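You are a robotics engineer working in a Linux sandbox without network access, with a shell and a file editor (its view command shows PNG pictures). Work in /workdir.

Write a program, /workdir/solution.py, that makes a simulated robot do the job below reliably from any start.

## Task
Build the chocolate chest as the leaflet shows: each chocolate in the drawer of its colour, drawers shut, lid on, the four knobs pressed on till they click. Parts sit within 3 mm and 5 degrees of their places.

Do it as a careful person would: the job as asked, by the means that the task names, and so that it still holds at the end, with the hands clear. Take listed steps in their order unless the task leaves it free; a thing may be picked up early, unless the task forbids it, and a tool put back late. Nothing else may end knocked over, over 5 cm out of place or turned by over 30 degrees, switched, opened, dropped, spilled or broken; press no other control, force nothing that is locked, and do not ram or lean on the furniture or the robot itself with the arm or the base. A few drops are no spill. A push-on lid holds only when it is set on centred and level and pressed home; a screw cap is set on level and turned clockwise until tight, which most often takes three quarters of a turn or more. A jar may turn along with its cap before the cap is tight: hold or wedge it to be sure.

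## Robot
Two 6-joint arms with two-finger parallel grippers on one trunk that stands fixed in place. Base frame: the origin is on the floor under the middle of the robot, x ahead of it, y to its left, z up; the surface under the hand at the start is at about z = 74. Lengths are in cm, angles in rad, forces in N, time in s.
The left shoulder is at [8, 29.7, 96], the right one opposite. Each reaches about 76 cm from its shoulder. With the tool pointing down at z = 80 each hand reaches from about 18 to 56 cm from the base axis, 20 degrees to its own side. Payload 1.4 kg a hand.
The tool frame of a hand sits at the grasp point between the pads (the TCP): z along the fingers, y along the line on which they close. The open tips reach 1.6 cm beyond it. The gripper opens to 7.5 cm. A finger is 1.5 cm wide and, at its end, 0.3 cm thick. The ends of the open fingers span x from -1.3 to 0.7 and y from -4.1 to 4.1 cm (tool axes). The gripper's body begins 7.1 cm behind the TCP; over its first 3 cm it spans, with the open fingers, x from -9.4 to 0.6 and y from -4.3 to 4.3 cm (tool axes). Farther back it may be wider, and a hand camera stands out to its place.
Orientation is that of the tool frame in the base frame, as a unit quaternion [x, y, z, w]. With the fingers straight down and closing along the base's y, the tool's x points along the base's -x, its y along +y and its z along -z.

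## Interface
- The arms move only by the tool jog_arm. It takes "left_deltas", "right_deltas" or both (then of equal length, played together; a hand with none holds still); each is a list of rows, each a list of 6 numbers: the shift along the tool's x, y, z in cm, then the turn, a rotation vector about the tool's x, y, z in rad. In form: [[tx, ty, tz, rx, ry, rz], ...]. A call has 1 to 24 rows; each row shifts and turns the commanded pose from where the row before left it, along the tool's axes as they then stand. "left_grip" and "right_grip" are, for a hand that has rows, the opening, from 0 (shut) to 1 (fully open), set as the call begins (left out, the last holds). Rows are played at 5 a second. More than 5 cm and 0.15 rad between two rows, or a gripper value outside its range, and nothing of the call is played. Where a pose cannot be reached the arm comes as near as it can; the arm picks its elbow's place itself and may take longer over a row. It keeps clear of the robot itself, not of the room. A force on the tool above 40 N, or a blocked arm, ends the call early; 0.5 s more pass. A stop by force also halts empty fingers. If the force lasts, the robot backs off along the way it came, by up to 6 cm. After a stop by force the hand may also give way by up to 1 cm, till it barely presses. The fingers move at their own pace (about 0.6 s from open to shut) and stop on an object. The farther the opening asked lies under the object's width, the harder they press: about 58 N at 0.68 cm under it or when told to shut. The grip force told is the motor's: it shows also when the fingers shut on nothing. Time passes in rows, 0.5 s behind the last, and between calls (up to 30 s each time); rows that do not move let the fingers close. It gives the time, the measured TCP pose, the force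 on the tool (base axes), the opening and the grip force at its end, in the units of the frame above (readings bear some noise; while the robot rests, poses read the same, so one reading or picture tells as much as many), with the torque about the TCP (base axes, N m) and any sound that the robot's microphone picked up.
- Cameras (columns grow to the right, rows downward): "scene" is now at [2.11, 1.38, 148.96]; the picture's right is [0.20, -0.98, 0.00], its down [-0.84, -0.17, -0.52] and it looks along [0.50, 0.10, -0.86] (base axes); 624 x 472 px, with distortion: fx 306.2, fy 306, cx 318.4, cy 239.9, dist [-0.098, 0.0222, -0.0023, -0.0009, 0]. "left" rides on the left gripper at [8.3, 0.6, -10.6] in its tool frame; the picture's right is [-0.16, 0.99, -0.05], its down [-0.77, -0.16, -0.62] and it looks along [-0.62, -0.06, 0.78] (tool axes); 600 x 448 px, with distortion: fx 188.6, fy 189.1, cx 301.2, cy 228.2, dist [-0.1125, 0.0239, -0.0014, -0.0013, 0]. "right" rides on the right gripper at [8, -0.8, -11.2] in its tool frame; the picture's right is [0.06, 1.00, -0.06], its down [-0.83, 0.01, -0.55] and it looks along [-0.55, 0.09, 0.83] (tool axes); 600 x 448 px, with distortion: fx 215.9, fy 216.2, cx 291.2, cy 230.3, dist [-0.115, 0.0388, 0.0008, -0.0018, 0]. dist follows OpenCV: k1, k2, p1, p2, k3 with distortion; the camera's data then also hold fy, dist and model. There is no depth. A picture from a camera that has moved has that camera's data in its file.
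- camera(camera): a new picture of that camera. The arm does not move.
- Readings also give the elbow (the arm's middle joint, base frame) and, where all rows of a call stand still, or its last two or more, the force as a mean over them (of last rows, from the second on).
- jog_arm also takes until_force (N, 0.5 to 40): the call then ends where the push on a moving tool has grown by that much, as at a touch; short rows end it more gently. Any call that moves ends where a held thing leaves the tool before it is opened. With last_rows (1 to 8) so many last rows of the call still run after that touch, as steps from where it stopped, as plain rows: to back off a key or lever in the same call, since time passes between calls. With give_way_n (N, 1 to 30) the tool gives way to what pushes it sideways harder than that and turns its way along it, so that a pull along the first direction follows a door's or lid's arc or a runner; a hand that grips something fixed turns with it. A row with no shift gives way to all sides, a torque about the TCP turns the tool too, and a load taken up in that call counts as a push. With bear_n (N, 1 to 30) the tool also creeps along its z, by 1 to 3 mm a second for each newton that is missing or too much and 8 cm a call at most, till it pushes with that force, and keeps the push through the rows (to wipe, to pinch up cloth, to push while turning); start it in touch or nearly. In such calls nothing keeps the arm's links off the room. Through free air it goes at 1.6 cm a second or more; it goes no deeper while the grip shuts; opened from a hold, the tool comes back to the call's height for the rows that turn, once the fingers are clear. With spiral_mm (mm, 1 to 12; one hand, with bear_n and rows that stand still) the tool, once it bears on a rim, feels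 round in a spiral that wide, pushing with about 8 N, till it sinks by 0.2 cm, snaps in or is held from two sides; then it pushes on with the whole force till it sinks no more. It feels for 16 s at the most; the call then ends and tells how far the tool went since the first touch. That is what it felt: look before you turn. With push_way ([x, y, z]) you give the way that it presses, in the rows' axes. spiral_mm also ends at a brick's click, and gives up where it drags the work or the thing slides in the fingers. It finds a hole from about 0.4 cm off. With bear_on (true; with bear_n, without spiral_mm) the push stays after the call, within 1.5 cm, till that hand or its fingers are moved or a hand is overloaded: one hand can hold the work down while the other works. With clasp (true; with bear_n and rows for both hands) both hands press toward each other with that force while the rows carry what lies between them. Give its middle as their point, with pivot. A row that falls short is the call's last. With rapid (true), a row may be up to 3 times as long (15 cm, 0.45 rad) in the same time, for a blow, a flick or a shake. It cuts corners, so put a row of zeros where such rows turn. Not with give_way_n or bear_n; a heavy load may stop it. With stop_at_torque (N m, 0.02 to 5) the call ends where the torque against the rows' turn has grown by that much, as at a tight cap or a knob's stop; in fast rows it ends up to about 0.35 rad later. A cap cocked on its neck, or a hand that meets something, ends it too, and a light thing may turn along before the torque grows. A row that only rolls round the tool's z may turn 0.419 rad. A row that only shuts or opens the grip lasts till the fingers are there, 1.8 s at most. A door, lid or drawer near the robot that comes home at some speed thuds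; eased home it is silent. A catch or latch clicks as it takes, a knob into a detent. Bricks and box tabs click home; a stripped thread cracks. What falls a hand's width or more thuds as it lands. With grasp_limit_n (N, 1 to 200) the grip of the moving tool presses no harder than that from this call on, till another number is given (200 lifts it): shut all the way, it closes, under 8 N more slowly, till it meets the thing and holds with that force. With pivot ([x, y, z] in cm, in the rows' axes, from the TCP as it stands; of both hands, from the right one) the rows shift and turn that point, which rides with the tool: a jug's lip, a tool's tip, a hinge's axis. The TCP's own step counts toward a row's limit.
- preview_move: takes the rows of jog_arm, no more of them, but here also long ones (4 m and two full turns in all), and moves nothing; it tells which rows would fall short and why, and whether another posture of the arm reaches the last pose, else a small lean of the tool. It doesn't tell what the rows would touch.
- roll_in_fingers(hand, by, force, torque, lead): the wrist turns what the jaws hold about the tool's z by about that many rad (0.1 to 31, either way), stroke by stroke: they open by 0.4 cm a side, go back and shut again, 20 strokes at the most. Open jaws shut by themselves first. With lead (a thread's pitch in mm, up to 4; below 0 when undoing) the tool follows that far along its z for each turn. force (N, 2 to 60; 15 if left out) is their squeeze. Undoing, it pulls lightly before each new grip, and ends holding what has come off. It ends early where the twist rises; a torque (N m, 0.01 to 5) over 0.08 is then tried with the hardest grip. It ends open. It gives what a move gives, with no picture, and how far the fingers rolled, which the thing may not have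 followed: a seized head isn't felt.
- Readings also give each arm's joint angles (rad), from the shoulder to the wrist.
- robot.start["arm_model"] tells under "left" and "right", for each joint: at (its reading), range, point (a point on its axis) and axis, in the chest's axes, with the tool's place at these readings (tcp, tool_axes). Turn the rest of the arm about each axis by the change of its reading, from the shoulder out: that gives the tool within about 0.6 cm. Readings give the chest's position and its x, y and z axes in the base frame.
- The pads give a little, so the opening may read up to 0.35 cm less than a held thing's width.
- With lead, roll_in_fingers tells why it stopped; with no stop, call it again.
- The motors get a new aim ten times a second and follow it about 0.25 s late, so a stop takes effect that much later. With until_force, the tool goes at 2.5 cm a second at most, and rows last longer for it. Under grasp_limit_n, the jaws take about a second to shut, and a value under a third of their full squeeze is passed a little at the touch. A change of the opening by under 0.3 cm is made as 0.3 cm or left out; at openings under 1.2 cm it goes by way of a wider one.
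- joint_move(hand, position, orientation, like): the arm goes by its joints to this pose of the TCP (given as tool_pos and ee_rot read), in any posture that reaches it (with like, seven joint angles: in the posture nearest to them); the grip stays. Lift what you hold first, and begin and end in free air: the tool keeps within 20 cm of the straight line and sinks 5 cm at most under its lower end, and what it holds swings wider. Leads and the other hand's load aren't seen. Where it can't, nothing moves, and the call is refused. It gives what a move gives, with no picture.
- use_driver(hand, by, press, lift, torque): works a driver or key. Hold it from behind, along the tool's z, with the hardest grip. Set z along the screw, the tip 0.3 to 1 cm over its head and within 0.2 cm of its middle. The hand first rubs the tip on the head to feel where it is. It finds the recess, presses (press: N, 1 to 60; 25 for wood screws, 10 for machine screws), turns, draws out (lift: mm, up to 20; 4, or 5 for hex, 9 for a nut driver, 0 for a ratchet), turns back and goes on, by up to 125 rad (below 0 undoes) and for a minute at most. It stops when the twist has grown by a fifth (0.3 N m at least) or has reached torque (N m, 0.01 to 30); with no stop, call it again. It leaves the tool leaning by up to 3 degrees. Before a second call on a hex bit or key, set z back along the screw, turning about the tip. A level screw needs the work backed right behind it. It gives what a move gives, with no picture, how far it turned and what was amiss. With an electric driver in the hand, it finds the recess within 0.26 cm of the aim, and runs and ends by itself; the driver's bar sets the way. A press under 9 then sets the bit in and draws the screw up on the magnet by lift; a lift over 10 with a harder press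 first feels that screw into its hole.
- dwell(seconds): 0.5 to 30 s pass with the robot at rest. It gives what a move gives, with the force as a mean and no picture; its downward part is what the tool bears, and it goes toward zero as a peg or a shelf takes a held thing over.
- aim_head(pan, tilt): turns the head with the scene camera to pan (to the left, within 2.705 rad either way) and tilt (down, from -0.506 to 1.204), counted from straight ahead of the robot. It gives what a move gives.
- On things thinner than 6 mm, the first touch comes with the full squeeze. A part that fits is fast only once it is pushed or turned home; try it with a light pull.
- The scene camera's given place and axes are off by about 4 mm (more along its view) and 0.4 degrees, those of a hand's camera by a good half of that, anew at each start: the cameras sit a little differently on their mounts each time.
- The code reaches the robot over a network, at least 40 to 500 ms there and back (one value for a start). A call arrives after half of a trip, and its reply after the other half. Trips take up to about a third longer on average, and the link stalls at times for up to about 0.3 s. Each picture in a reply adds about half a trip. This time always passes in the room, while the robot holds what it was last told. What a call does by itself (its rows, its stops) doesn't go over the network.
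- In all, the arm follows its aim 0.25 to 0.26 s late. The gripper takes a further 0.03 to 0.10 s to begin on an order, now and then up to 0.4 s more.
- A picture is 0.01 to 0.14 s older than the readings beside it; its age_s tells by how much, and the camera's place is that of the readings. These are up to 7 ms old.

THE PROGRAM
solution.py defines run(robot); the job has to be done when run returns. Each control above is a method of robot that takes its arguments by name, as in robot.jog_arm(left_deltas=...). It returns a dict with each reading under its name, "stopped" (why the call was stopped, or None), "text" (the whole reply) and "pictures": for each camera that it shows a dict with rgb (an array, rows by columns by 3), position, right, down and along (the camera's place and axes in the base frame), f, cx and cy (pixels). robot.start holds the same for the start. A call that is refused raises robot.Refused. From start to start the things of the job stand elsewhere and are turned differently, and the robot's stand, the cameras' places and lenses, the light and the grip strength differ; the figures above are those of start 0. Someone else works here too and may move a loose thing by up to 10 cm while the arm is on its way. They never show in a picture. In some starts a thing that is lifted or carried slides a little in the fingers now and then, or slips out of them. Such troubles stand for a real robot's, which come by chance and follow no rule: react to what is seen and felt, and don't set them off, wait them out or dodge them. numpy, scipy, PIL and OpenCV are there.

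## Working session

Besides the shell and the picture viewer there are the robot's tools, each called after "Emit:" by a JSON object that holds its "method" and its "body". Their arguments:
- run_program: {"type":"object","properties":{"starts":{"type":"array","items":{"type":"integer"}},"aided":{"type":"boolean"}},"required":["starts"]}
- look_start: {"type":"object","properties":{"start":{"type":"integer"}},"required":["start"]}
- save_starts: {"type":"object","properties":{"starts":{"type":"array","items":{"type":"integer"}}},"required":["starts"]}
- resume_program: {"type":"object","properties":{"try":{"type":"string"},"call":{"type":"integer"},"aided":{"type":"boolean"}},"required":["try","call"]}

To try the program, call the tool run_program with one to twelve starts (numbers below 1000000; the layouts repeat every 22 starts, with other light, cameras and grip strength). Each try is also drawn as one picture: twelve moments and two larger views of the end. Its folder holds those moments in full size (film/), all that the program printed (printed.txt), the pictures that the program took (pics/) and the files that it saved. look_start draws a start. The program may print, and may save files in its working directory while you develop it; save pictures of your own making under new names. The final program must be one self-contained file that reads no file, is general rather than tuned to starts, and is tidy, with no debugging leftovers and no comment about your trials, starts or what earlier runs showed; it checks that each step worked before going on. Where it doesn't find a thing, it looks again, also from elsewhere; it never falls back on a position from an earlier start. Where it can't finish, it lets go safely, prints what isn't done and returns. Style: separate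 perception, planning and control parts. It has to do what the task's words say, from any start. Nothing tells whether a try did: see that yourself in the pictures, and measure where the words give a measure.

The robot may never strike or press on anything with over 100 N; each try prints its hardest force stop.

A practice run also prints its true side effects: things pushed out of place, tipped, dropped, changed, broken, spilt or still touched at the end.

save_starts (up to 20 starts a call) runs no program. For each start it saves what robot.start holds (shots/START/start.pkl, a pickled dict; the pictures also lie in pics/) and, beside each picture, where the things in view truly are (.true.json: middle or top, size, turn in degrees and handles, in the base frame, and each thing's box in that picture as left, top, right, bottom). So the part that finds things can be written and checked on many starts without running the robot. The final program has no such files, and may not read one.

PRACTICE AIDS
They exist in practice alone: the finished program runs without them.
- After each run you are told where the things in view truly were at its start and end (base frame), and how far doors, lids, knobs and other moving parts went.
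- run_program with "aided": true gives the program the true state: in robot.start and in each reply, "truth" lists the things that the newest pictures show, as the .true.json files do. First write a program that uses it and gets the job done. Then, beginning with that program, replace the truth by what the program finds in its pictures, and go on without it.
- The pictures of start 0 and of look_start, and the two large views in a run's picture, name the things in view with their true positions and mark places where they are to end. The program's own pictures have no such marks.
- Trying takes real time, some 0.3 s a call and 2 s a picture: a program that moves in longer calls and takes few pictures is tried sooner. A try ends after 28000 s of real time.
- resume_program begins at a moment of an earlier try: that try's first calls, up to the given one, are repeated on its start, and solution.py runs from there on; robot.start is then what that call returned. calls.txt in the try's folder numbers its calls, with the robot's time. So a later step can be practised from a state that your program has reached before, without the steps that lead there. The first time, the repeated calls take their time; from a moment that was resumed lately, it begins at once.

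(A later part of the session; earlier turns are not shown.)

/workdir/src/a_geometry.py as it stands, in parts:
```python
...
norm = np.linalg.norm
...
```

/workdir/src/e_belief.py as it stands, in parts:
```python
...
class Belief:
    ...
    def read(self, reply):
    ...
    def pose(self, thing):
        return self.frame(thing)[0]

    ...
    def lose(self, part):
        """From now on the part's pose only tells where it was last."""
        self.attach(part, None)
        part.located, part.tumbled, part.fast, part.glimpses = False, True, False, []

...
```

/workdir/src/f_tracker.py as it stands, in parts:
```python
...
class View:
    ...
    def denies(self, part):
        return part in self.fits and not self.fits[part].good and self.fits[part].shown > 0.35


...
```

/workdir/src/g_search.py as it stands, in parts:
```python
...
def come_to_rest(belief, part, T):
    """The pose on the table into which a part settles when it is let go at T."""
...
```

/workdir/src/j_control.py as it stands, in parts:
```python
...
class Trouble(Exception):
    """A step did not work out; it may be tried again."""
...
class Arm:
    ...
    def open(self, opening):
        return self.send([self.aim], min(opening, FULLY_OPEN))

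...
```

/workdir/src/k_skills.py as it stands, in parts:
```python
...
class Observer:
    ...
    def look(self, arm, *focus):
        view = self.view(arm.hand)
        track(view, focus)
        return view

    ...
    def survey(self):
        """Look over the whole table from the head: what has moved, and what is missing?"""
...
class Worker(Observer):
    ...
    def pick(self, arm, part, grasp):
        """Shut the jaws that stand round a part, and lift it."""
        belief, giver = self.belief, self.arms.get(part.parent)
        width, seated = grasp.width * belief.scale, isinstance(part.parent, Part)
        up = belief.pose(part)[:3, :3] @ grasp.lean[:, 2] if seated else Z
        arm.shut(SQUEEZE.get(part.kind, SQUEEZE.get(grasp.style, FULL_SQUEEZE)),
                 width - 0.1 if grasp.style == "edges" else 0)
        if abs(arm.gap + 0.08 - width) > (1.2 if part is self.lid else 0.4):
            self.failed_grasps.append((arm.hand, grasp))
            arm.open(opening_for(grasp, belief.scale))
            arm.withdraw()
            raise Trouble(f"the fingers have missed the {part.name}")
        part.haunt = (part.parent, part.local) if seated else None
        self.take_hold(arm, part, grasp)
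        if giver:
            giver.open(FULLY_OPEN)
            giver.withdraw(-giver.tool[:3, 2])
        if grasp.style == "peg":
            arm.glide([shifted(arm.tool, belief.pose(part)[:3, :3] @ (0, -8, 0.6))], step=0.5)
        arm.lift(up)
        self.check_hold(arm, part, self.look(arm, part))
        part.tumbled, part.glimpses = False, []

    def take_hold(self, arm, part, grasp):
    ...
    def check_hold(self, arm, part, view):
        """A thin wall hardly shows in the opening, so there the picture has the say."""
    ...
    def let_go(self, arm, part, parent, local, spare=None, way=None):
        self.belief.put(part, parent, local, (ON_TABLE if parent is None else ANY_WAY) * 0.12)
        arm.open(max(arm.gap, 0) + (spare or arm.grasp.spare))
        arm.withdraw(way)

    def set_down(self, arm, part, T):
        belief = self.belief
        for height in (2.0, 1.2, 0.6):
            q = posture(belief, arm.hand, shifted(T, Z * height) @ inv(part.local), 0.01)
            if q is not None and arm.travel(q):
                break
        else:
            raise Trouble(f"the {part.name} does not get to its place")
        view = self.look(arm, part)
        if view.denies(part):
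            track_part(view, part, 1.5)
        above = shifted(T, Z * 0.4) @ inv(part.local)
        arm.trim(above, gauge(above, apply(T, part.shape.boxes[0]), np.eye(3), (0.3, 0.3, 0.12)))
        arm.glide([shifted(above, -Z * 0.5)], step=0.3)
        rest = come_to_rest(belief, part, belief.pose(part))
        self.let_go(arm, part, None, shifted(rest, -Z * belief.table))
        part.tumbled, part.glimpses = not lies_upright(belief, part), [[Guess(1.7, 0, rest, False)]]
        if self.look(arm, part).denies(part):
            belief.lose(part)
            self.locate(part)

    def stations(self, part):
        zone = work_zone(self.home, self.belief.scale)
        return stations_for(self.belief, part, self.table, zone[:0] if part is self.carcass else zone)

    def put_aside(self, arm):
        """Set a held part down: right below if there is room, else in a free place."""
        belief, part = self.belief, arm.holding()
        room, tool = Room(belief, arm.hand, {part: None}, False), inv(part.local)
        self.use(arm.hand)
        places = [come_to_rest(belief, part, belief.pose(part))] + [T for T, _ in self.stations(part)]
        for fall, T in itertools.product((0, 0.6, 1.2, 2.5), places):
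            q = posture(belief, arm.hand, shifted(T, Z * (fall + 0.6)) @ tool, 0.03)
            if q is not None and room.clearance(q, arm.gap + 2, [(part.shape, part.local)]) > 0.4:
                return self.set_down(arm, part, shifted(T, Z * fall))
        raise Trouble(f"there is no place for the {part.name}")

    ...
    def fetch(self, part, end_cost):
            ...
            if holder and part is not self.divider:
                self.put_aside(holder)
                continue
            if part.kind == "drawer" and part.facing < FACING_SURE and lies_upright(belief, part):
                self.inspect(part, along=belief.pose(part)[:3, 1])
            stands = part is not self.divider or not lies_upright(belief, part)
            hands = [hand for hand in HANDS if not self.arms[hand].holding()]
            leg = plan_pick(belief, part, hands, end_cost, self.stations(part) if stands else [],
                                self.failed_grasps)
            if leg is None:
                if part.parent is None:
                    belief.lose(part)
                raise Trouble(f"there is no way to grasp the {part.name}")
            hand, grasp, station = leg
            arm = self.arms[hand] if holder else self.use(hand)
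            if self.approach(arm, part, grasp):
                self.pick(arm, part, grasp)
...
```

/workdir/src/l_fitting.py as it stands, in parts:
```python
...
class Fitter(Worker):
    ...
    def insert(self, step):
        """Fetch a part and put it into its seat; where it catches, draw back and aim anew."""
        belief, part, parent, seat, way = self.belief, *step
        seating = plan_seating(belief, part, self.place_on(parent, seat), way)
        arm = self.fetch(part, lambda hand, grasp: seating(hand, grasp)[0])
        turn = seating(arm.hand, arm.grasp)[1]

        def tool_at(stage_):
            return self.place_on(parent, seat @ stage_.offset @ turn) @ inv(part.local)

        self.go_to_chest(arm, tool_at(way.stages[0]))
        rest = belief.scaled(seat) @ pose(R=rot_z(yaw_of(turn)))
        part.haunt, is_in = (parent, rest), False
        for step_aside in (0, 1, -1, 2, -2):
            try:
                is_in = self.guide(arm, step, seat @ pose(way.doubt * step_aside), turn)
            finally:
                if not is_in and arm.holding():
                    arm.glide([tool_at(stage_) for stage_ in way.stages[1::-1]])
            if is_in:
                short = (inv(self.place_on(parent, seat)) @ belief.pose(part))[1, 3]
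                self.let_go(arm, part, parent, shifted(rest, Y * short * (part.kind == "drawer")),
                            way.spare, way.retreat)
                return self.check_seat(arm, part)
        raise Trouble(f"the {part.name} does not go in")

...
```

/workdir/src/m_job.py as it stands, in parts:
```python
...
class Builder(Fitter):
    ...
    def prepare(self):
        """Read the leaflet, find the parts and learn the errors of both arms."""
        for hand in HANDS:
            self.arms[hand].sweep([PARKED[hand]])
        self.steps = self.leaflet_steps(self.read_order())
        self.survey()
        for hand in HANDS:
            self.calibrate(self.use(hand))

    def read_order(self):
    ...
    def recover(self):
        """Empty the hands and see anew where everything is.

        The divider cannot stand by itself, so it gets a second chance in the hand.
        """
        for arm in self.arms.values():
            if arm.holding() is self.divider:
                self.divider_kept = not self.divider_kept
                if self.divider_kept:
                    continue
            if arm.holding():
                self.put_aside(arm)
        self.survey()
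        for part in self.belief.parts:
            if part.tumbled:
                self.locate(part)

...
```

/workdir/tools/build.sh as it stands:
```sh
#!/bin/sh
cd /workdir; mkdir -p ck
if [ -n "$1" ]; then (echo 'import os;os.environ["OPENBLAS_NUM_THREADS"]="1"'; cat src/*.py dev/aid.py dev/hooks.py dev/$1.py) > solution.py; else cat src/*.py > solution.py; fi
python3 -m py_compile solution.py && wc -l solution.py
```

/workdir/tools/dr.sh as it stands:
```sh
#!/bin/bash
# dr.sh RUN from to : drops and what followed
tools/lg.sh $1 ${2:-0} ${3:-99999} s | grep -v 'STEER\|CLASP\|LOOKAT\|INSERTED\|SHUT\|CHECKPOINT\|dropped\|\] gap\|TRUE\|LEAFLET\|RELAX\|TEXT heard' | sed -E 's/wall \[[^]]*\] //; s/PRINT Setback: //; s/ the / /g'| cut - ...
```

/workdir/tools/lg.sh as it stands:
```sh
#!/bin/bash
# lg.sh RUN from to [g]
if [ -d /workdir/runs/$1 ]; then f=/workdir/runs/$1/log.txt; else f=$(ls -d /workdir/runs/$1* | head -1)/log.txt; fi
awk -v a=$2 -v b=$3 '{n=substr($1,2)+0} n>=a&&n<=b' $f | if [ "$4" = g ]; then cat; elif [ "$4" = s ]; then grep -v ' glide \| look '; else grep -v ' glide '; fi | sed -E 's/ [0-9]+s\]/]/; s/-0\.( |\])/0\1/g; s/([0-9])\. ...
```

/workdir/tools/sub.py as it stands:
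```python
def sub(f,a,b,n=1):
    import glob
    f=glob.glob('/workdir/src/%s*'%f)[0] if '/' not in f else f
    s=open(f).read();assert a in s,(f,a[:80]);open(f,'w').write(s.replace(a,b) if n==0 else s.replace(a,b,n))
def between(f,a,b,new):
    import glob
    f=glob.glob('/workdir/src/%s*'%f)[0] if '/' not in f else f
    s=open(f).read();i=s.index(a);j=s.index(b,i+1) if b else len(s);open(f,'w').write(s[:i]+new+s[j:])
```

View /workdir/runs/042_start15/film.png

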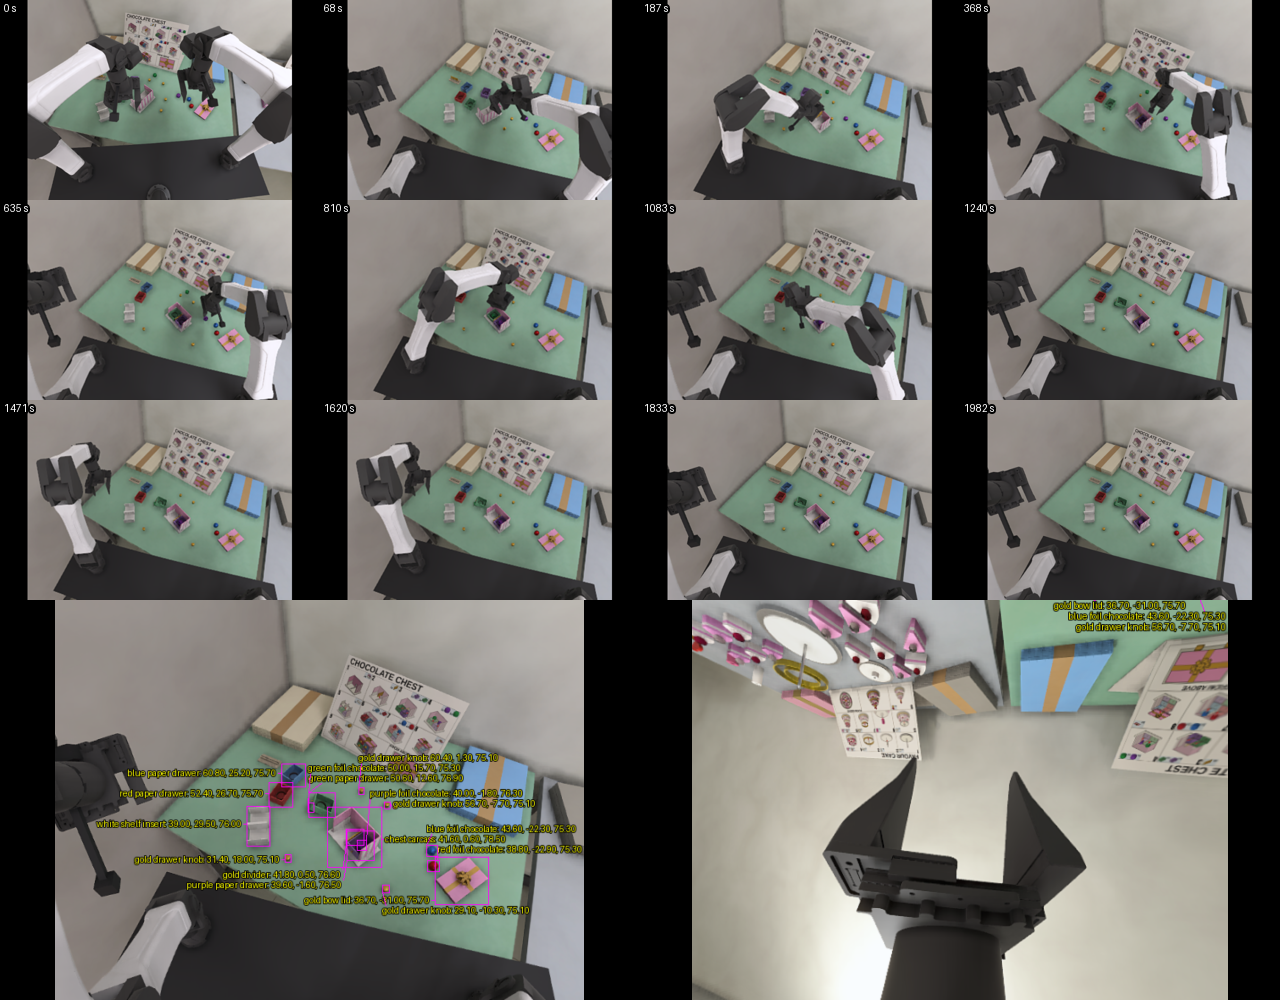

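```bash
cd /workdir && tools/lg.sh 042_start15 499 567 | cut -c1-190 | head -70; grep -n "def free_spots" -A22 src/h_planning.py; grep -n "def stations_for" -A22 src/h_planning.py; grep -n "def lose" -A16 src/e_belief.py
```

```text
[499] TEXT heard: thud
[499] DROP green choc [44.1 3.6 13.4] -98 up [0 0.1 1]
[499] PRINT Setback: dropped green choc.
[503] SURVEY missing ['green choc'] wall [-0.26 -0.97 0 68.67] off []
[504] SURVEY missing ['green choc'] wall [-0.26 -0.97 0 68.67] off []
[504] LOOKAT [44 3 77]
[508] look l [0.2 0 -0.4 0 -0.1 0.1] 4
[508] PICK green drawer left peg [0 -4.45 1.45] 42 0 at [44 3 0.7] -129 up [0 0 1]
[513] look l [-0.2 -0.3 -0.2 0.1 0 -0.1] 7 | green drawer 1 0.61 0.82 1.00 [0 0 0.1 -0.1 0 -0.1] | carcass 1 0.69 0.89 0.77 [0 0 0 0 0 0]
[515] look l [-0.2 0.2 0.1 -0.1 0 -0.1] 5 | green drawer 1 0.69 0.81 0.86 [0 0 0 -0.1 0 -0.1] | carcass 1 0.72 0.88 0.66 [0 0 0 0 0 0]
[518] gap 0.31 of 0.38 58.7
[521] look l [-0.1 -0.2 0 0 0 -0.1] 6 | green drawer 1 0.82 0.71 0.56 [0.1 0.5 0.6 -0.4 0.1 0]
[546] SURVEY missing ['green choc'] wall [-0.26 -0.97 0 68.67] off []
[546] SETDOWN green drawer [50 16] 180 [0 0 1]
[549] look l [0.8 0.1 0.3 0 0 0.2] 6 | green drawer 1 0.62 0.71 0.56 [-0.1 0.2 -0.2 -0.2 0 0]
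[557] look l [0.6 0.3 0.5 0.1 0 0.1] 5 | green drawer 0 0.09 0.59 0.44 [0 0 0 0 0 0]
[557] LOOKAT [44 3 77]
[560] look l [-0.6 0.1 0 -0.1 0.1 -0.1] 4 | green drawer 0 0.14 0.00 0.14 [0 0 0 0 0 0] | carcass 1 0.91 0.94 0.94 [0 0.1 0 0 0 -0.1]
[564] SURVEY missing ['green drawer', 'green choc'] wall [-0.26 -0.97 0 68.67] off []
[564] LOOKAT [52 13 75]
[567] look l [-0.6 0.4 -0.3 -0.1 0 0.1] 7
[567] FIND green drawer False 13s true (11.6, -180.0, 68)
[567] LOOKAT [44 3 75]
223:def free_spots(belief, part, table, keep_out):
224-    """Places on the table with room for the part, spread apart, the roomiest first."""
225-    spots = np.mgrid[24:53:2, -30:50:2].reshape(2, -1).T.astype(float)
226-    crowd = np.vstack([footprint(belief, p) for p in belief.located() if p.root() is not part]
227-                      + [keep_out])
228-    size = norm((part.shape.high - part.shape.low)[:2]) * belief.scale / 2
229-    room = np.minimum(norm(spots[:, None] - crowd, axis=2).min(axis=1),
230-                      [inside(table, spot) - 3 for spot in spots]) - size
231-    merit = np.minimum(room, 6) - 0.08 * norm(spots - (36, 12), axis=1)
232-    chosen = []
233-    for index in np.argsort(-merit):
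234-        if room[index] > 1.2 and all(norm(spots[index] - spot) > 8 for spot, _ in chosen):
235-            chosen.append((spots[index], 0.3 * max(0, 5 - room[index])))
236-    return chosen[:7]
237-
238-
239-def stations_for(belief, part, table, keep_out):
240-    """Poses (and their costs) in which the part can be let go on the table."""
241-    spots, turns = free_spots(belief, part, table, keep_out), [UPRIGHT]
242-    if not lies_upright(belief, part):
243-        spots = spots[:3]
244-        turns = [UPRIGHT, rot_x(rad(14)), rot_x(rad(-14))] * (part.kind != "divider")
245-        turns += [rot_x(rad(a)) for a in (90, 108, -108)] if part.is_round else TIPPED[part.kind]
239:def stations_for(belief, part, table, keep_out):
240-    """Poses (and their costs) in which the part can be let go on the table."""
241-    spots, turns = free_spots(belief, part, table, keep_out), [UPRIGHT]
242-    if not lies_upright(belief, part):
243-        spots = spots[:3]
244-        turns = [UPRIGHT, rot_x(rad(14)), rot_x(rad(-14))] * (part.kind != "divider")
245-        turns += [rot_x(rad(a)) for a in (90, 108, -108)] if part.is_round else TIPPED[part.kind]
246-    return [(pose((*spot, belief.table), rot_z(yaw)) @ resting(part.shape, R, belief.scale),
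247-             cost + 0.5 * (R is not UPRIGHT))
248-            for R in turns for spot, cost in spots for yaw in np.arange(12) * math.pi / 6]
249-
250-
251-def plan_transfer(belief, part, hands, end_cost, stations, avoid=()):
252-    """The cheapest way to a grasp that `end_cost(hand, grasp)` accepts.
253-
254-    The part may be set down at `stations` (pose, cost) on the way. Gives the first leg as
255-    (hand, grasp, station pose or None if that grasp is the last), or None.
256-    """
257-    grasps = upright_grasps(part.kind) + turning_grasps(part.kind) * (not lies_upright(belief, part))
258-    options = list(itertools.product(hands, grasps))
259-    tools = np.array([tool_in_part(grasp, belief.scale) for _, grasp in options])
260-    places = [(belief.pose(part), 0.0)] + list(stations)
261-    ending = np.array([np.inf if (c := end_cost(hand, settled(grasp))) is None else c
207:    def lose(self, part):
208-        """From now on the part's pose only tells where it was last."""
209-        self.attach(part, None)
210-        part.located, part.tumbled, part.fast, part.glimpses = False, True, False, []
211-
212-    def attach(self, part, parent):
213-        """Let the part ride on another parent from now on, without moving it."""
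214-        (T, J), (carrier, carrier_J) = self.frame(part), self.frame(parent)
215-        change = np.eye(len(self.mean))
216-        change[self.slots[part]] = adjoint(inv(pose(T[:3, 3], carrier[:3, :3]))) @ (J - carrier_J)
217-        self.cov = change @ self.cov @ change.T
218-        part.parent, part.local = parent, inv(carrier) @ T
```

```bash
cd /workdir && python3 - <<'E'
exec(open('tools/sub.py').read())
sub('k_','''[T for T, _ in self.stations(part)]
        for fall, T''','''[T for T, _ in self.stations(part)]
        lost = [belief.pose(gone) for gone in belief.parts if not gone.located]
        places.sort(key=lambda T: any(norm((T - last)[:2, 3]) < 11 for last in lost))
        for fall, T''')
sub('k_','''        self.survey()
        self.put_aside(arm)

    def hold_out''','''        self.put_aside(arm)

    def hold_out''')
E
tools/build.sh x11; grep CHECKPOINT runs/042_start15/log.txt
```

```text
3169 solution.py
[436 712s] CHECKPOINT 3
[665 1389s] CHECKPOINT 4
```

Emit:
{"method": "resume_program", "body": {"try": "042_start15", "call": 436, "aided": true}}

```text
start 15: the program ran to its end; ended at 3018 s after 1539 calls; force stops 0; side effects: none; picture: runs/043_start15/film.png
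truly, at the start (base frame, cm): chest carcass middle [44.9, 6.1, 78.5], turned 135.0 degrees; gold divider middle [66.3, 35.9, 76.4], turned -15.0 degrees; white shelf insert middle [39.0, 29.5, 76.0], turned -161.0 degrees; gold bow lid middle [36.7, -31.0, 75.7], turned 134.0 degrees; green paper drawer middle [48.7, 18.8, 75.7], turned 72.0 degrees; green foil chocolate middle [64.4, -2.6, 75.3], turned 23.0 degrees; purple paper drawer middle [59.3, 11.3, 75.7], turned -98.0 degrees; purple foil chocolate middle [46.7, -16.2, 75.3], turned -10.0 degrees; red paper drawer middle [52.4, 26.6, 75.7], turned 77.0 degrees; red foil chocolate middle [38.8, -22.9, 75.3], turned 109.0 degrees; blue paper drawer middle [60.8, 25.2, 75.7], turned -115.0 degrees; blue foil chocolate middle [43.6, -22.3, 75.3], turned -178.0 degrees; gold drawer knob middle [37.2, -4.6, 75.1], turned -76.0 degrees; gold drawer knob middle [44.6, -7.9, 75.1], turned 42.0 degrees; gold drawer knob middle [60.4, 1.3, 75.1], turned -138.0 degrees; gold drawer knob middle [56.7, -7.7, 75.1], turned 18.0 degrees
truly, at the end (base frame, cm): chest carcass middle [43.3, -0.5, 78.5], turned -133.0 degrees; gold divider middle [43.5, -0.6, 76.6], turned -134.0 degrees; white shelf insert middle [43.5, -0.7, 80.1], turned -134.0 degrees; gold bow lid middle [43.5, -0.7, 83.4], turned 47.0 degrees; green paper drawer middle [45.3, 1.9, 76.5], turned -133.0 degrees; purple paper drawer middle [41.1, -2.5, 76.5], turned -134.0 degrees; red paper drawer middle [45.3, 1.8, 80.1], turned -133.0 degrees; blue paper drawer middle [41.1, -2.4, 80.1], turned -134.0 degrees; gold drawer knob middle [42.5, 4.5, 76.5], turned -133.0 degrees; gold drawer knob middle [38.4, 0.2, 76.5], turned 46.0 degrees; gold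 drawer knob middle [35.2, 22.6, 75.0], turned 0.0 degrees; gold drawer knob middle [38.3, 0.3, 80.1], turned 46.0 degrees
cpu 233 calls 1975
```

```bash
cd /workdir; python3 tools/dr.py 043_start15
```

```text
 | 499:DROP gC [45.4 16 12.8] -19 | 506:F 1.81 [45.5 16.9 0] 0 T(0.6 12 0) " | 509:PICK gC L 10 0 " " | 542:PICK shelf L middle [0 -1.2 2.4] 30 0 | 
 | 555:DROP shelf [42.7 18.4 13] 32 up [0 0.1 1] | 562:F 1.68 [42.6 20.5 0] 27 T(0.6 -152 0) " | 565:PICK shelf L middle [0 -1.2 2.4] 30 0 " " | 614:PICK bD L sides [0 -2.8 1.7] 36 0 | 
 | 628:DROP bD [35.2 3.1 8.2] -131 | 635:F 1.49 [34.9 3.4 0] 47 T(0.9 -132 97) " | 638:PICK bD L sides [0 -2.8 1.7] 36 0 " " | 681:PICK rD L sides [0 -2.8 1.7] 15 0 | 691:SETDOWN rD [48 34] 0 [0 0 1] | 702:PICK rD L sides [0 -2.8 1.7] 36 0 | 
 | 717:DROP rD [42.4 13.8 12.3] -95 up [0.1 -0.2 1] | 724:F 1.37 [42.6 15.8 0] 78 T(0.9 -102 90) " | 730:PICK rD L sides [0 -2.8 1.7] 36 0 " " | 784:PICK bC R 0 0 | 
 | 797:DROP bC [40.9 -1.9 8.9] -56 | 809:PICK bD L peg [0 -4.45 1.45] 42 0 | 844:SETDOWN bD [42 24] 180 [0 0 1] | 855:blue choc had fallen into a drawer. | 862:F 1.62 [41.2 38.8 1.3] 42 up [0 1 0] T(0.9 142 90) " | 865:PICK bD L sides [0 -2.8 1.7] 36 0 | 906:PICK bC L 50 0 | 909:F 1.4 [41.9 38.1 0] 0 T(0.8 142 90) | 909:PICK bC L 10 0 " | 914:F 1.64 [42.1 38.9 1.3] -27 up [0 1 0] T(0.5 142 90) | 914:PICK bC L -50 0 " " | 924:SETDOWN bC [36 30] -30 [0 0.2 1] | 935:PICK bC L 10 0 | 986:PICK rC R 20 0 | 
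 | 999:DROP rC [45.7 -3.2 13.9] 3 | 1008:F 1.51 [45 -6.1 0] 0 T(0.6 112 0) " | 1014:PICK rC L 10 0 | 1050:PICK lid R 15 0 | 
 | 1064:DROP lid [41.1 -24.4 10.6] 108 up [0 0.1 1] | 1071:F 1.91 [40.8 -25.6 0] 110 T(0.6 110 0) " | 1074:PICK lid R 15 0 " " | 1122:PICK knob L 20 0 | 1134:SETDOWN knob [36 26] 60 [0 0 1] | 1144:PICK knob L -40 0 | 
 | 1157:DROP knob [37.1 21.4 5.7] 36 up [0.4 -0.2 0.9] | 1164:F 1.79 [51.5 24.2 0.8] 113 up [0 1 0] T(0.5 -65 90) " | 1167:PICK knob L 90 0 " " | 1176:SETDOWN knob [42 19] 180 [0 1 0] | 1184:PICK knob L -40 0 | 1188:F 1.65 [42 19.1 0.8] 179 up [0 1 0] T(0.6 0 90) " | 1232:PICK knob L -40 0 | 
 | 1246:DROP knob [33.8 16.3 6.1] 16 up [0.3 -0.2 0.9] | 1253:F 1.58 [46.4 14.1 0] 0 T(0.7 -93 90) | 1256:F 1.73 [47.2 14.1 0.8] -94 up [0 1 0] T(0.6 -93 90) | 1256:PICK knob L -40 0 " " | 1299:PICK knob R 45 0 | 1308:SETDOWN knob [36 22] 30 [0 0 1] | 1324:PICK knob L -40 0 | 
 | 1337:DROP knob [36.6 17.9 5.4] 7 up [0.4 -0.1 0.9] | 1344:F 1.82 [46.7 18.5 1.7] 0 up [0 0 -1] T(0.5 121 180) " | 1347:PICK knob L -130 0 " " | 1357:SETDOWN knob [37 22] -90 [0 1 -0.3] | 1368:PICK knob L -50 0 | 1371:F 1.76 [37.5 22.1 0.8] -89 up [0 1 0] T(0.4 91 90) " | 1416:PICK knob L -40 0 | 
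 | 1435:DROP knob [54.8 0.6 14.6] -50 up [0.6 0.4 0.6] | 1444:F 1.41 [51.5 -6.3 0.8] 38 up [0 1 0] T(0.8 89 143) " | 1447:PICK knob R ends [0.32 0.38 0.92] -140 0 | 1452:F 1.4 [51.8 -7 0] 0 T(0.6 89 143) | 1452:PICK knob R 45 0 | 1455:F 1.58 [53.1 -6.7 0.8] -80 up [0 1 0] T(1 89 143) | 1455:PICK knob R ends [0.32 0.38 0.92] -140 0 " | 1458:PICK knob R -50 0 " " | 1466:SETDOWN knob [37 22] -60 [0 1 0] | 1479:PICK knob L -40 0 | 1482:F 1.61 [37.2 23 0.8] -59 up [0 1 0] T(0.6 24 180) " | 1604:knob does not go in. | 1607:SETDOWN knob [36 21] 180 [0 1 0] | 1619:PICK knob L -50 0 | 1622:F 1.49 [36.2 20.7 0.8] 179 up [0 1 0] T(0.5 -103 180) " | 1655:STOP stopped in row 3 (left hand): arm was blocked (arm near other arm); co | 1678:STOP stopped in row 5 (left hand): arm was blocked (arm near other arm); co | 1710:STOP stopped in row 2 (left hand): arm was blocked (arm near other arm); co | 1736:STOP stopped in row 2 (left hand): arm was blocked (arm near other arm); co | 1768:STOP stopped in row 3 (left hand): arm was blocked (arm near other arm); co | 1774:knob does not go in. | 1777:SETDOWN knob [40 6] -131 [0 1 0] | 1793:PICK knob L -40 0 | 1796:F 1.58 [40.9 5.9 0.8] -131 up [0 1 0] T(0.5 -54 180) " | 1926:knob does not go in. | 1926:PRINT SKIP knob | 1929:SETDOWN knob [36 22] 0 [0 0.2 1] | 1972:PRINT DONE
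```

```bash
cd /workdir && python3 - <<'E'
exec(open('tools/sub.py').read())
sub('k_','''        self.check_hold(arm, part, self.look(arm, part))
        part.tumbled, part.glimpses = False, []
''','''        self.check_hold(arm, part, self.look(arm, part))
''')
sub('k_','''ANY_WAY) * 0.12)
''','''ANY_WAY) * 0.12)
        part.tumbled = False
''')
sub('k_','''        rest = come_to_rest(belief, part, belief.pose(part))
        self.let_go''','''        rest, may_roll = come_to_rest(belief, part, belief.pose(part)), part.is_round and part.tumbled
        self.let_go''')
sub('k_','''        if self.look(arm, part).denies(part):
            belief.lose(part)
            self.locate''','''        if may_roll or self.look(arm, part).denies(part):
            belief.lose(part)
            self.locate''')
sub('l_','''        raise Trouble(f"the {part.name} does not go in")''','''        part.tumbled = part.is_round
        raise Trouble(f"the {part.name} does not go in")''')
sub('k_','''                                self.failed_grasps)''','''                            self.failed_grasps)''')
E
grep -n "haunt\|glimpses" src/*.py | cut -c1-160; sed -n 1,222p src/h_planning.py
```

```text
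src/e_belief.py:19:    `tumbled`: it may lie on any face. `fast`: it has clicked on. `haunt`: a seat (parent, pose)
src/e_belief.py:20:    in which to look for it first if it is lost. `glimpses`: how it seemed to lie in the last views.
src/e_belief.py:31:        self.tumbled, self.fast, self.haunt, self.glimpses = False, False, None, []
src/e_belief.py:210:        part.located, part.tumbled, part.fast, part.glimpses = False, True, False, []
src/g_search.py:242:                   for olds in part.glimpses]
src/g_search.py:253:        best, part.glimpses = max(found, key=rank), [found, *part.glimpses[:2]]
src/k_skills.py:99:    def is_in_haunt(self, part):
src/k_skills.py:101:        haunt, part.haunt = part.haunt, None
src/k_skills.py:102:        if haunt is None or not haunt[0].root().located:
src/k_skills.py:104:        self.belief.put(part, *haunt, ANY_WAY * 0.1)
src/k_skills.py:125:        if part.located or self.is_in_haunt(part):
src/k_skills.py:209:        part.haunt = (part.parent, part.local) if seated else None
src/k_skills.py:270:        part.tumbled, part.glimpses = not lies_upright(belief, part), [[Guess(1.7, 0, rest, False)]]
src/l_fitting.py:91:        part.haunt, is_in = (parent, rest), False


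# =============================================================================
# Planning 1: room for the arms
# =============================================================================

MOUNTING_BOARD = (Shape([box("black", (-20, 16.8), (-52, 52), (70, 84.8))] + [
    box("black", (-2, 12), (y - 6, y + 6), (84, 101)) for y in (-30, 30)], 3.0), np.eye(4), 1)
PARKED = {hand: np.array([0.65 * side, -0.75, 0.15, -0.2, 0, 0]) for hand, side in zip(HANDS, (1, -1))}
FULLY_OPEN = 7.5


class Room:
    """What one arm has to keep clear of. `moved` gives other poses for parts, or None for gone."""

    def __init__(self, belief, hand, moved=None, with_other_arm=True):
        self.belief, self.hand = belief, hand
        poses = {part: belief.pose(part) for part in belief.located()}
        for part, T in (moved or {}).items():
            for kin in belief.family(part):
                poses[kin] = None if T is None else T @ inv(belief.pose(part)) @ belief.pose(kin)
        self.bodies = [(part.shape, T, belief.scale) for part, T in poses.items() if T is not None]
        self.bodies += [MOUNTING_BOARD] + belief.robot_bodies(other(hand)) * with_other_arm
        self.middles = np.array([apply(T, shape.middle * k) for shape, T, k in self.bodies])
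        self.radii = np.array([shape.radius * k for shape, _, k in self.bodies])
        self.bounds = np.array([[0, 0, 1, -belief.table], *belief.walls])

    def around(self, body, limit, table=True):
        shape, T, scale = body
        if table:
            planes = self.bounds @ T
            limit = min(limit, (shape.skin @ planes[:, :3].T * scale + planes[:, 3]).min())
        apart = norm(self.middles - apply(T, shape.middle * scale), axis=1) - self.radii
        for index in np.nonzero(apart < shape.radius * scale + limit)[0]:
            limit = gap_between(body, self.bodies[index], limit)
        return limit

    def clearance(self, q, gap, load=(), limit=1.5):
        """Room round the arm at motor angles q; camera and links need more than the fingers."""
        bodies = self.belief.robot_bodies(self.hand, q, gap)
        carried = [((shape, bodies[0][1] @ local, self.belief.scale), 0) for shape, local in load]
        for body, extra in [*zip(bodies[:2] + bodies[-2:], (0, 0.2, 0, 0.5)), *carried]:
            limit = self.around(body, limit + extra) - extra
            if limit < 0:
                break
        return limit

    def raised(self, q, height):
        """A posture with the tool higher up, leaning ahead if the arm is too short otherwise."""
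        T = forward(self.hand, q)
        for lean in (0, 0.15, 0.3, 0.5):
            R = rot_exp(-lean * rot_z(q[0])[:, 1]) @ T[:3, :3]
            higher = inverse(self.hand, pose(T[:3, 3] + Z * height, R), 0.02)
            if higher is not None and higher[2] > -1.1:
                return higher
        return q - np.eye(6)[1] * height / 40

    def route(self, start, goal, gap, load=()):
        """Postures to pass through, by straight moves of the joints."""
        ends = [self.clearance(q, gap, load) for q in (start, goal)]
        tools = [forward(self.hand, q) for q in (start, goal)]
        best, best_excess = None, -np.inf
        for level in (None, 8, 12, 16, 21, 27):
            way = [start, goal]
            if level:
                way[1:1] = [self.raised(q, max(self.belief.table + level - T[2, 3], 0))
                            for q, T in zip(way, tools)]
            excess = np.inf
            for a, b in zip(way, way[1:]):
                for q in np.linspace(a, b, int(abs(b - a) @ JOINT_LEVERS / 2.5) + 2)[1:]:
                    place = forward(self.hand, q)[:3, 3]
                    needed = min(1.4, *(end - 0.15 + 0.12 * norm(place - T[:3, 3])
                                        for end, T in zip(ends, tools)))
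                    excess = min(excess, self.clearance(q, gap, load) - needed)
                    if excess < best_excess:
                        break
            if excess >= 0:
                return way[1:]
            if excess > best_excess:
                best, best_excess = way[1:], excess
        return best


JOINT_LEVERS = np.array([45, 35, 30, 20, 15, 8])


def posture_cost(q):
    """Grows toward the joints' limits, a stretched elbow and a wrist bent far aside."""
    return (max(0, 0.3 - joint_room(q)) * 6 + max(0, -0.3 - q[2]) ** 2 * 4
            + max(0, abs(q[4]) - 0.7) * 3 + 0.1 * abs(q[5]))


def posture(belief, hand, T, margin=0.05):
    q = belief.motors_for(hand, T, margin)
    return q if q is not None and q[2] > -1.2 + margin and abs(q[4]) < 1.3 else None


# =============================================================================
# Planning 2: grasps, and ways to get a part from one grasp to another
# =============================================================================

PAD_POINT = np.array([-0.1, PAD_MIDDLE, 0.85])


def pinches(style, points, closing, width, spare, pitches, cost=0.0, leans=(0,), short=0.0, press=None):
    """Grasps that close along `closing` on each point, from above or pitched about that axis.

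    A lean tips the pads out of true as they close, for more reach; the part then follows them.
    The pads stay `short` of the point. Before they close they move on by `press`, into touch.
    """
    for point, side, pitch, lean in itertools.product(points, (1, -1), pitches, leans):
        heading = math.atan2(-side * closing[0], side * closing[1])
        axes = tool_axes(heading, rad(pitch), side * closing[2] * QUARTER)
        yield SimpleNamespace(style=style, point=point - axes[:, 2] * short, width=width, spare=spare,
                              axes=axes, heading=heading, pitch=pitch, press=press,
                              lean=rot_exp(np.cross(Z, closing) * rad(lean)),
                              cost=cost + 0.25 * abs(lean) + 0.03 * lean ** 2)


_, PEG_GRASP = pinches("peg", [(0, -4.45, 1.45)], X, 0.4, 2.4, (42,), press=0.35 * Y)


@lru_cache(maxsize=None)
def upright_grasps(kind):
    slopes = (-25, 0, 15, 30, 42)
    if kind == "carcass":
        sides = [(x, y, 7.9) for x in (-6.31, 6.31) for y in (-1.2, 1.0)]
        return [*pinches("wall", sides, X, 0.32, 2.5, slopes, 0.3),
                *pinches("wall", [(x, 3.66, 7.9) for x in (-3, 0, 3)], Y, 0.32, 2.5, slopes),
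                *pinches("wall", [(x, 0, 8.95) for x in (-6.31, 6.31)], X, 0.32, 2.0, slopes, 2.3),
                *pinches("wall", [(x, 3.66, 8.95) for x in (-2, 2)], Y, 0.32, 2.0, slopes, 2.0)]
    if kind == "divider":
        return [*pinches("faces", [(0, y, 2.7) for y in (-2.3, -1.2, 0, 1.2, 2.3)], X, 0.28, 2.0,
                         (20, 30, 42), leans=(0, -4, 4, -8, 8, -11, 11, -14, 14))]
    if kind == "drawer":
        return [*pinches("sides", [(0, y, 1.7) for y in (-2.8, 0, 2.5)], X, 5.33, 2.0, slopes + (36,)),
                *pinches("wall", [(x, 0, 2.3) for x in (-2.56, 2.56)], X, 0.2, 2.0, slopes, 0.7),
                *pinches("wall", [(0, 3.28, 2.3)], Y, 0.2, 2.0, slopes, 0.7),
                *pinches("wall", [(0, -3.22, 3.0)], Y, 0.32, 1.6, slopes, 2.0)]
    if kind == "shelf":
        return [*pinches("middle", [(0, y, 2.4) for y in (-1.2, 0, 1.2)], X, 0.72, 2.5, slopes),
                *pinches("wall", [(x, 0, 2.4) for x in (-5.97, 5.97)], X, 0.2, 2.0, slopes, 1.0),
                *pinches("ends", [(0, 0, 2.4)], Y, 6.42, 2.0, slopes, 1.5)]
    point, width, spare, slopes = {"lid": ((0, 0, 2.15), 3.6, 3.4, (0, 15, 30, 42)),
                                   "chocolate": ((0, 0, 1.55), 2.72, 1.8, (0, 10, 20, 30, 42)),
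                                   "knob": ((0, 0, 1.65), 1.7, 1.8, (-40, 0, 20, 35, 45))}[kind]
    return [grasp for turn in np.arange(12) * math.pi / 12
            for grasp in pinches("round", [point], rot_z(turn) @ X, width, spare, slopes)]


@lru_cache(maxsize=None)
def turning_grasps(kind):
    """Grasps from all round, for parts that have fallen over."""
    around = [quarter + pitch for quarter in range(-180, 180, 90) for pitch in (0, 20, 40, 50, 70)]
    if kind == "carcass":
        sides = [(x, y, 8.0) for x in (-6.31, 6.31) for y in (-2.2, 0.5)]
        return [*pinches("wall", sides, X, 0.32, 2.5, around, 0.5),
                *pinches("wall", [(x, 3.66, 8.2) for x in (-2, 2)], Y, 0.32, 2.5, around, 0.5)]
    if kind == "drawer":
        return [*pinches("sides", [(0, y, 1.65) for y in (-2.0, 2.0)], X, 5.33, 2.0, around, 0.5),
                *pinches("sides", [(x, 2.0, 1.65) for x in (-2.45, 2.45)], Z, 3.29, 2.5, around, 1.0)]
    if kind == "shelf":
        return [*pinches("middle", [(0, y, 2.2) for y in (-2.0, 2.0)], X, 0.72, 2.5, around, 0.5),
                *pinches("ends", [(x, 0, 1.0) for x in (-5.9, 0, 5.9)], Y, 6.42, 2.0, around, 1.5)]
    if kind == "divider":
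        return [grasp for side in (1, -1)
                for grasp in pinches("edges", [(side * 0.75, 0, 1.72)], Y, 6.44, 2.0, around, 1.0,
                                     press=-0.4 * side * X)
                if grasp.axes[0, 2] * side < -0.99]
    if kind == "lid":
        return []
    points, width, length = {"chocolate": ([Z], 2.72, 2.27),
                             "knob": ([1.25 * Z, 0.95 * Z], 1.7, 1.84)}[kind]
    return [grasp for short in (0.15, 0.5) for grasp in (
        *pinches("round", points, X, width, 2.2, around, 0.3 + short, short=short),
        *pinches("ends", [Z * length / 2], Z, length, 2.2, around, 2.0 + short, short=short))]


def lies_upright(belief, part):
    return tilt_of(belief.pose(part)) < 0.15


def tool_in_part(grasp, scale):
    axes = grasp.lean @ grasp.axes
    return pose(grasp.point * scale - axes @ PAD_POINT, axes)


def settled(grasp):
    return SimpleNamespace(**{**vars(grasp), "lean": np.eye(3), "cost": 0.0})


def opening_for(grasp, scale, spare=None):
    return min(grasp.width * scale + (spare or grasp.spare), FULLY_OPEN)


def backed_off(T, distance, way=None):
    return shifted(T, unit(Z - T[:3, 2] if way is None else way) * distance)


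def grasp_cost(room, grasp, T, margin, spare=None, way=None):
    """How awkward a grasp is with the part at T; None if it cannot be made.

    The jaws stand `spare` wider than the part, and the hand comes and goes along `way`.
    """
    belief = room.belief
    tool = T @ tool_in_part(grasp, belief.scale)
    if tool[2, 2] > -0.45:
        return None
    at, before = (posture(belief, room.hand, U, margin) for U in (tool, backed_off(tool, 3, way)))
    if at is None or before is None:
        return None
    opening = opening_for(grasp, belief.scale, spare)
    if room.clearance(at, opening, limit=0.3) < 0.05:
        return None
    aside = room.around(belief.robot_bodies(room.hand, at, opening)[0], 0.6, table=False)
    above = room.clearance(before, opening, limit=0.6)
    if above < 0.1:
        return None
    return (grasp.cost + max(posture_cost(at), posture_cost(before)) + 3 * (0.6 - min(aside, above))
            + 8 * max(0, abs(tool[2, 1]) - 0.25))
```

```bash
cd /workdir && grep -n "def gripper_shape" -A26 src/c_models.py; sed -n 251,320p src/h_planning.py; grep -n "TIPPED" -B1 -A6 src/g_search.py | head -60; grep -n "def tool_axes" -A6 src/*.py
```

```text
106:def gripper_shape(gap):
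107-    return Shape(finger_solids(gap, -1) + finger_solids(gap, 1) + [
108-        box("black", (-9.4, 0.8), (-4.6, 4.6), (-10.1, -6.6), traced=False),
109-        box("black", (-9.3, -6.5), (-4.6, 4.6), (-6.6, -5.3), traced=False),
110-        box("black", (-8.2, -0.6), (-3.8, 3.8), (-20, -10.1), traced=False)])
111-
112-
113-@lru_cache(maxsize=None)
114-def link_shape(length, radius):
115-    profile = [(radius, z) for z in np.linspace(-3.5, length + 3.5, 4)]
116-    return Shape([turned("unknown", profile, traced=False)])
117-
118-
119-CAMERA_SHAPE = Shape([box("black", (-1.7, 1.7), (-1.7, 1.7), (-3.3, -0.1), traced=False)], 1.0)
120-
121-
122-def link_poses(hand, q):
123-    """The arm's links, and the motor that stands out at the wrist, as cylinders with poses."""
124-    _, (_, shoulder, elbow, knuckle, wrist, _), axes = chain(hand, q)
125-    for start, span, radius in ((shoulder, elbow - shoulder, 5.0), (elbow, knuckle - elbow, 5.5),
126-                                (knuckle, wrist - knuckle, 5.5), (wrist, 7 * axes[4], 4.0)):
127-        R = rot_z(math.atan2(span[1], span[0])) @ rot_y(math.acos(unit(span)[2]))
128-        yield link_shape(round(norm(span)), radius), pose(start, R)
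def plan_transfer(belief, part, hands, end_cost, stations, avoid=()):
    """The cheapest way to a grasp that `end_cost(hand, grasp)` accepts.

    The part may be set down at `stations` (pose, cost) on the way. Gives the first leg as
    (hand, grasp, station pose or None if that grasp is the last), or None.
    """
    grasps = upright_grasps(part.kind) + turning_grasps(part.kind) * (not lies_upright(belief, part))
    options = list(itertools.product(hands, grasps))
    tools = np.array([tool_in_part(grasp, belief.scale) for _, grasp in options])
    places = [(belief.pose(part), 0.0)] + list(stations)
    ending = np.array([np.inf if (c := end_cost(hand, settled(grasp))) is None else c
                       for hand, grasp in options])
    costs = np.full((len(places), len(options)), np.inf)
    checked, rooms = set(), {}

    def estimate(place):
        for k, ((hand, grasp), tool) in enumerate(zip(options, places[place][0] @ tools)):
            if tool[2, 2] < -0.45 and (q := posture(belief, hand, tool)) is not None:
                costs[place, k] = grasp.cost + posture_cost(q)

    def check(place, k):
        hand, grasp = options[k]
        if (place, hand) not in rooms:
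            rooms[place, hand] = Room(belief, hand, {part: places[place][0]}, part.parent in HANDS)
        cost = grasp_cost(rooms[place, hand], grasp, places[place][0], 0.14 if place else 0.05)
        failures = sum(h == hand and g is grasp for h, g in avoid)
        costs[place, k] = np.inf if cost is None else cost + 1.5 * failures
        checked.add((place, k))

    def cheapest():
        tolls = np.array([np.inf] + [4 + toll for _, toll in stations])[:, None]
        held, history = [costs[0]], []
        for _ in range(3):
            down = held[-1] + costs + tolls
            up = down.min(axis=1, keepdims=True) + costs
            history.append((down.argmin(axis=1), up.argmin(axis=0)))
            held.append(up.min(axis=0))
        total = np.array(held) + ending
        stops, k = np.unravel_index(total.argmin(), total.shape)
        steps = []
        for brought_by, taken_at in history[:stops][::-1]:
            place = taken_at[k]
            steps[:0] = [(place, brought_by[place]), (place, k)]
            k = brought_by[place]
        return total.min(), [(0, k)] + steps

    for batch in ([0], range(1, len(places))):
        for place in batch:
            estimate(place)
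        total, steps = cheapest()
        while total < np.inf and not checked.issuperset(steps):
            for step in set(steps) - checked:
                check(*step)
            total, steps = cheapest()
        if total < 4 + ending.min():
            break
    if total == np.inf:
        return None
    return *options[steps[0][1]], places[steps[1][0]][0] if len(steps) > 1 else None


def plan_pick(belief, part, *arguments):
    """Like plan_transfer; a round part on its head has no front, so it is tried in several turns."""
    for _ in range(6 if part.is_round and tilt_of(belief.pose(part)) > 3 else 0):
        if leg := plan_transfer(belief, part, *arguments):
            return leg
        part.local = part.local @ pose(R=rot_z(rad(75)))
    return plan_transfer(belief, part, *arguments)


15-    """The pose on the table into which a part settles when it is let go at T."""
16:    face = max([UPRIGHT, *TIPPED[part.kind], *(R @ rot_z(math.pi) for R in TIPPED[part.kind])],
17-               key=lambda R: R[2] @ T[2, :3])[2]
18-    up = T[:3, :3] @ face
19-    R = rot_exp(unit(np.cross(up, Z)) * math.acos(min(up[2], 1.0))) @ T[:3, :3]
20-    middle = apply(T, part.shape.middle * belief.scale)
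21-    return shifted(resting(part.shape, R, belief.scale), (*middle[:2], belief.table))
22-
--
247-    belief = view.belief
248:    found = guesses(view, part, table, [UPRIGHT, *TIPPED[part.kind]])
249-    if part.tumbled and not part.is_round and all(guess.merit < 1.6 for guess in found):
250-        found += [guess for guess in guesses(view, part, table, None)
251-                  if guess.merit > 1.3 and gap_to_others(belief, part, guess.pose) < 0.8]
252-    if found:
253-        best, part.glimpses = max(found, key=rank), [found, *part.glimpses[:2]]
254-        if not (part.located and view.confirms(part) and is_alike(part, belief.pose(part), best.pose)):
src/a_geometry.py:209:def tool_axes(heading, pitch=0.0, roll=0.0):
src/a_geometry.py-210-    """Fingers down, camera looking toward `heading`; `pitch` swings the fingers ahead."""
src/a_geometry.py-211-    return rot_z(heading) @ rot_x(roll) @ rot_y(-pitch) @ TOOL_DOWN
```

```bash
cd /workdir && sed -n 88,104p src/c_models.py; sed -n 1,14p src/g_search.py; grep -n "^TIPPED" -A6 src/*.py; grep -n "def plan_seating" -A36 src/i_ways.py
```

```text
# The robot. A finger is given by cuts across it: z, its span in x, and its thickness at both edges.

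PAD_MIDDLE = -0.05
FINGER_TIP = 1.6
FINGER_CUTS = ((FINGER_TIP, -0.62, 0.5, 0.2, 0.26), (-1.2, -2.6, 0.55, 0.45, 0.82),
               (-4.8, -5.6, 0.6, 1.6, 2.33), (-7.1, -9.2, 0.6, 2.4, 2.5))


def finger_solids(gap, side):
    rings = [[(x, PAD_MIDDLE + side * (gap / 2 + y), z)
              for x, thick in ((x0, t0), (x1, t1)) for y in (0, thick)]
             for z, x0, x1, t0, t1 in FINGER_CUTS]
    return [hull("black", lower + upper, traced=i == 0)
            for i, (lower, upper) in enumerate(zip(rings, rings[1:]))]




# =============================================================================
# Perception 4: finding parts anywhere on the table, and reading the leaflet
# =============================================================================

def resting(shape, R, scale):
    """The pose over the table's origin in which the shape, turned by R, just touches it."""
    middle = R @ shape.middle * scale
    lowest = (shape.skin @ R[2]).min() * scale if R[2, 2] < 0.9999 else 0
    return pose((-middle[0], -middle[1], -lowest), R)


def come_to_rest(belief, part, T):
src/c_models.py:81:TIPPED = {"carcass": [rot_x(rad(-95.5)), rot_x(rad(98.5)), rot_y(rad(97)), rot_y(rad(-97))],
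src/c_models.py-82-          "drawer": [rot_x(-QUARTER), rot_y(QUARTER), rot_y(-QUARTER), rot_y(math.pi)],
src/c_models.py-83-          "shelf": [rot_x(QUARTER), rot_y(QUARTER), rot_x(math.pi)],
src/c_models.py-84-          "divider": [rot_y(QUARTER)],
src/c_models.py-85-          "chocolate": [rot_x(QUARTER), rot_x(math.pi)],
src/c_models.py-86-          "knob": [rot_x(QUARTER), rot_x(math.pi)],
src/c_models.py-87-          "lid": [], "stand": []}
85:def plan_seating(belief, part, seat, way):
86-    """A function that gives the cost and the turn of the best seating for a hand and a grasp."""
87-    known = {}
88-    rooms = {hand: Room(belief, hand, {part: None}, False) for hand in way.hands}
89-    first, last = (seat @ belief.scaled(way.stages[k].offset) for k in (0, -1))
90-
91-    def cost_of(hand, grasp, turn):
92-        before = posture(belief, hand, first @ turn @ tool_in_part(grasp, belief.scale))
93-        if before is None:
94-            return None
95-        cost = grasp_cost(rooms[hand], grasp, last @ turn, 0.15, way.spare, way.retreat)
96-        return None if cost is None else cost + 2 * posture_cost(before)
97-
98-    def best(hand, grasp):
99-        if hand not in way.hands or grasp.style in ("wall", "ends", "edges"):
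100-            return None, None
101-        even = pose(R=rot_z(-grasp.heading * part.is_round))
102-        key = hand, *(even @ tool_in_part(grasp, 1)).round(3).ravel()
103-        if key not in known:
104-            choices = [(cost + toll + 0.8 * (1 + ((turn @ even)[:3, :3] @ grasp.axes)[0, 1]), turn)
105-                       for turn, toll in seatings(part.kind)
106-                       if (cost := cost_of(hand, grasp, turn @ even)) is not None]
107-            known[key] = min(choices, key=lambda choice: choice[0], default=(None, np.eye(4)))
108-        return known[key][0], known[key][1] @ even
109-
110-    return best
111-
112-
113-def plan_backing(belief, carcass, drawer):
114-    """The right hand's pose on the chest, and its opening, with both fingertips behind a peg."""
115-    x, _, z = apply(drawer.local, PEG[:3, 3] * belief.scale)
116-    room, choices = Room(belief, "right"), []
117-    for (slant, opening), lean in itertools.product(((15, 4.5), (25, 3.6), (35, 2.8), (45, 2.2)),
118-                                                    (-25, -15)):
119-        tips = pose((x, BACK_WALL * belief.scale, z), rot_y(rad(slant)) @ tool_axes(QUARTER, rad(lean)))
120-        tool = tips @ pose((-0.6, 0, -FINGER_TIP))
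121-        q = posture(belief, "right", belief.pose(carcass) @ shifted(tool, 1.2 * Y))
```

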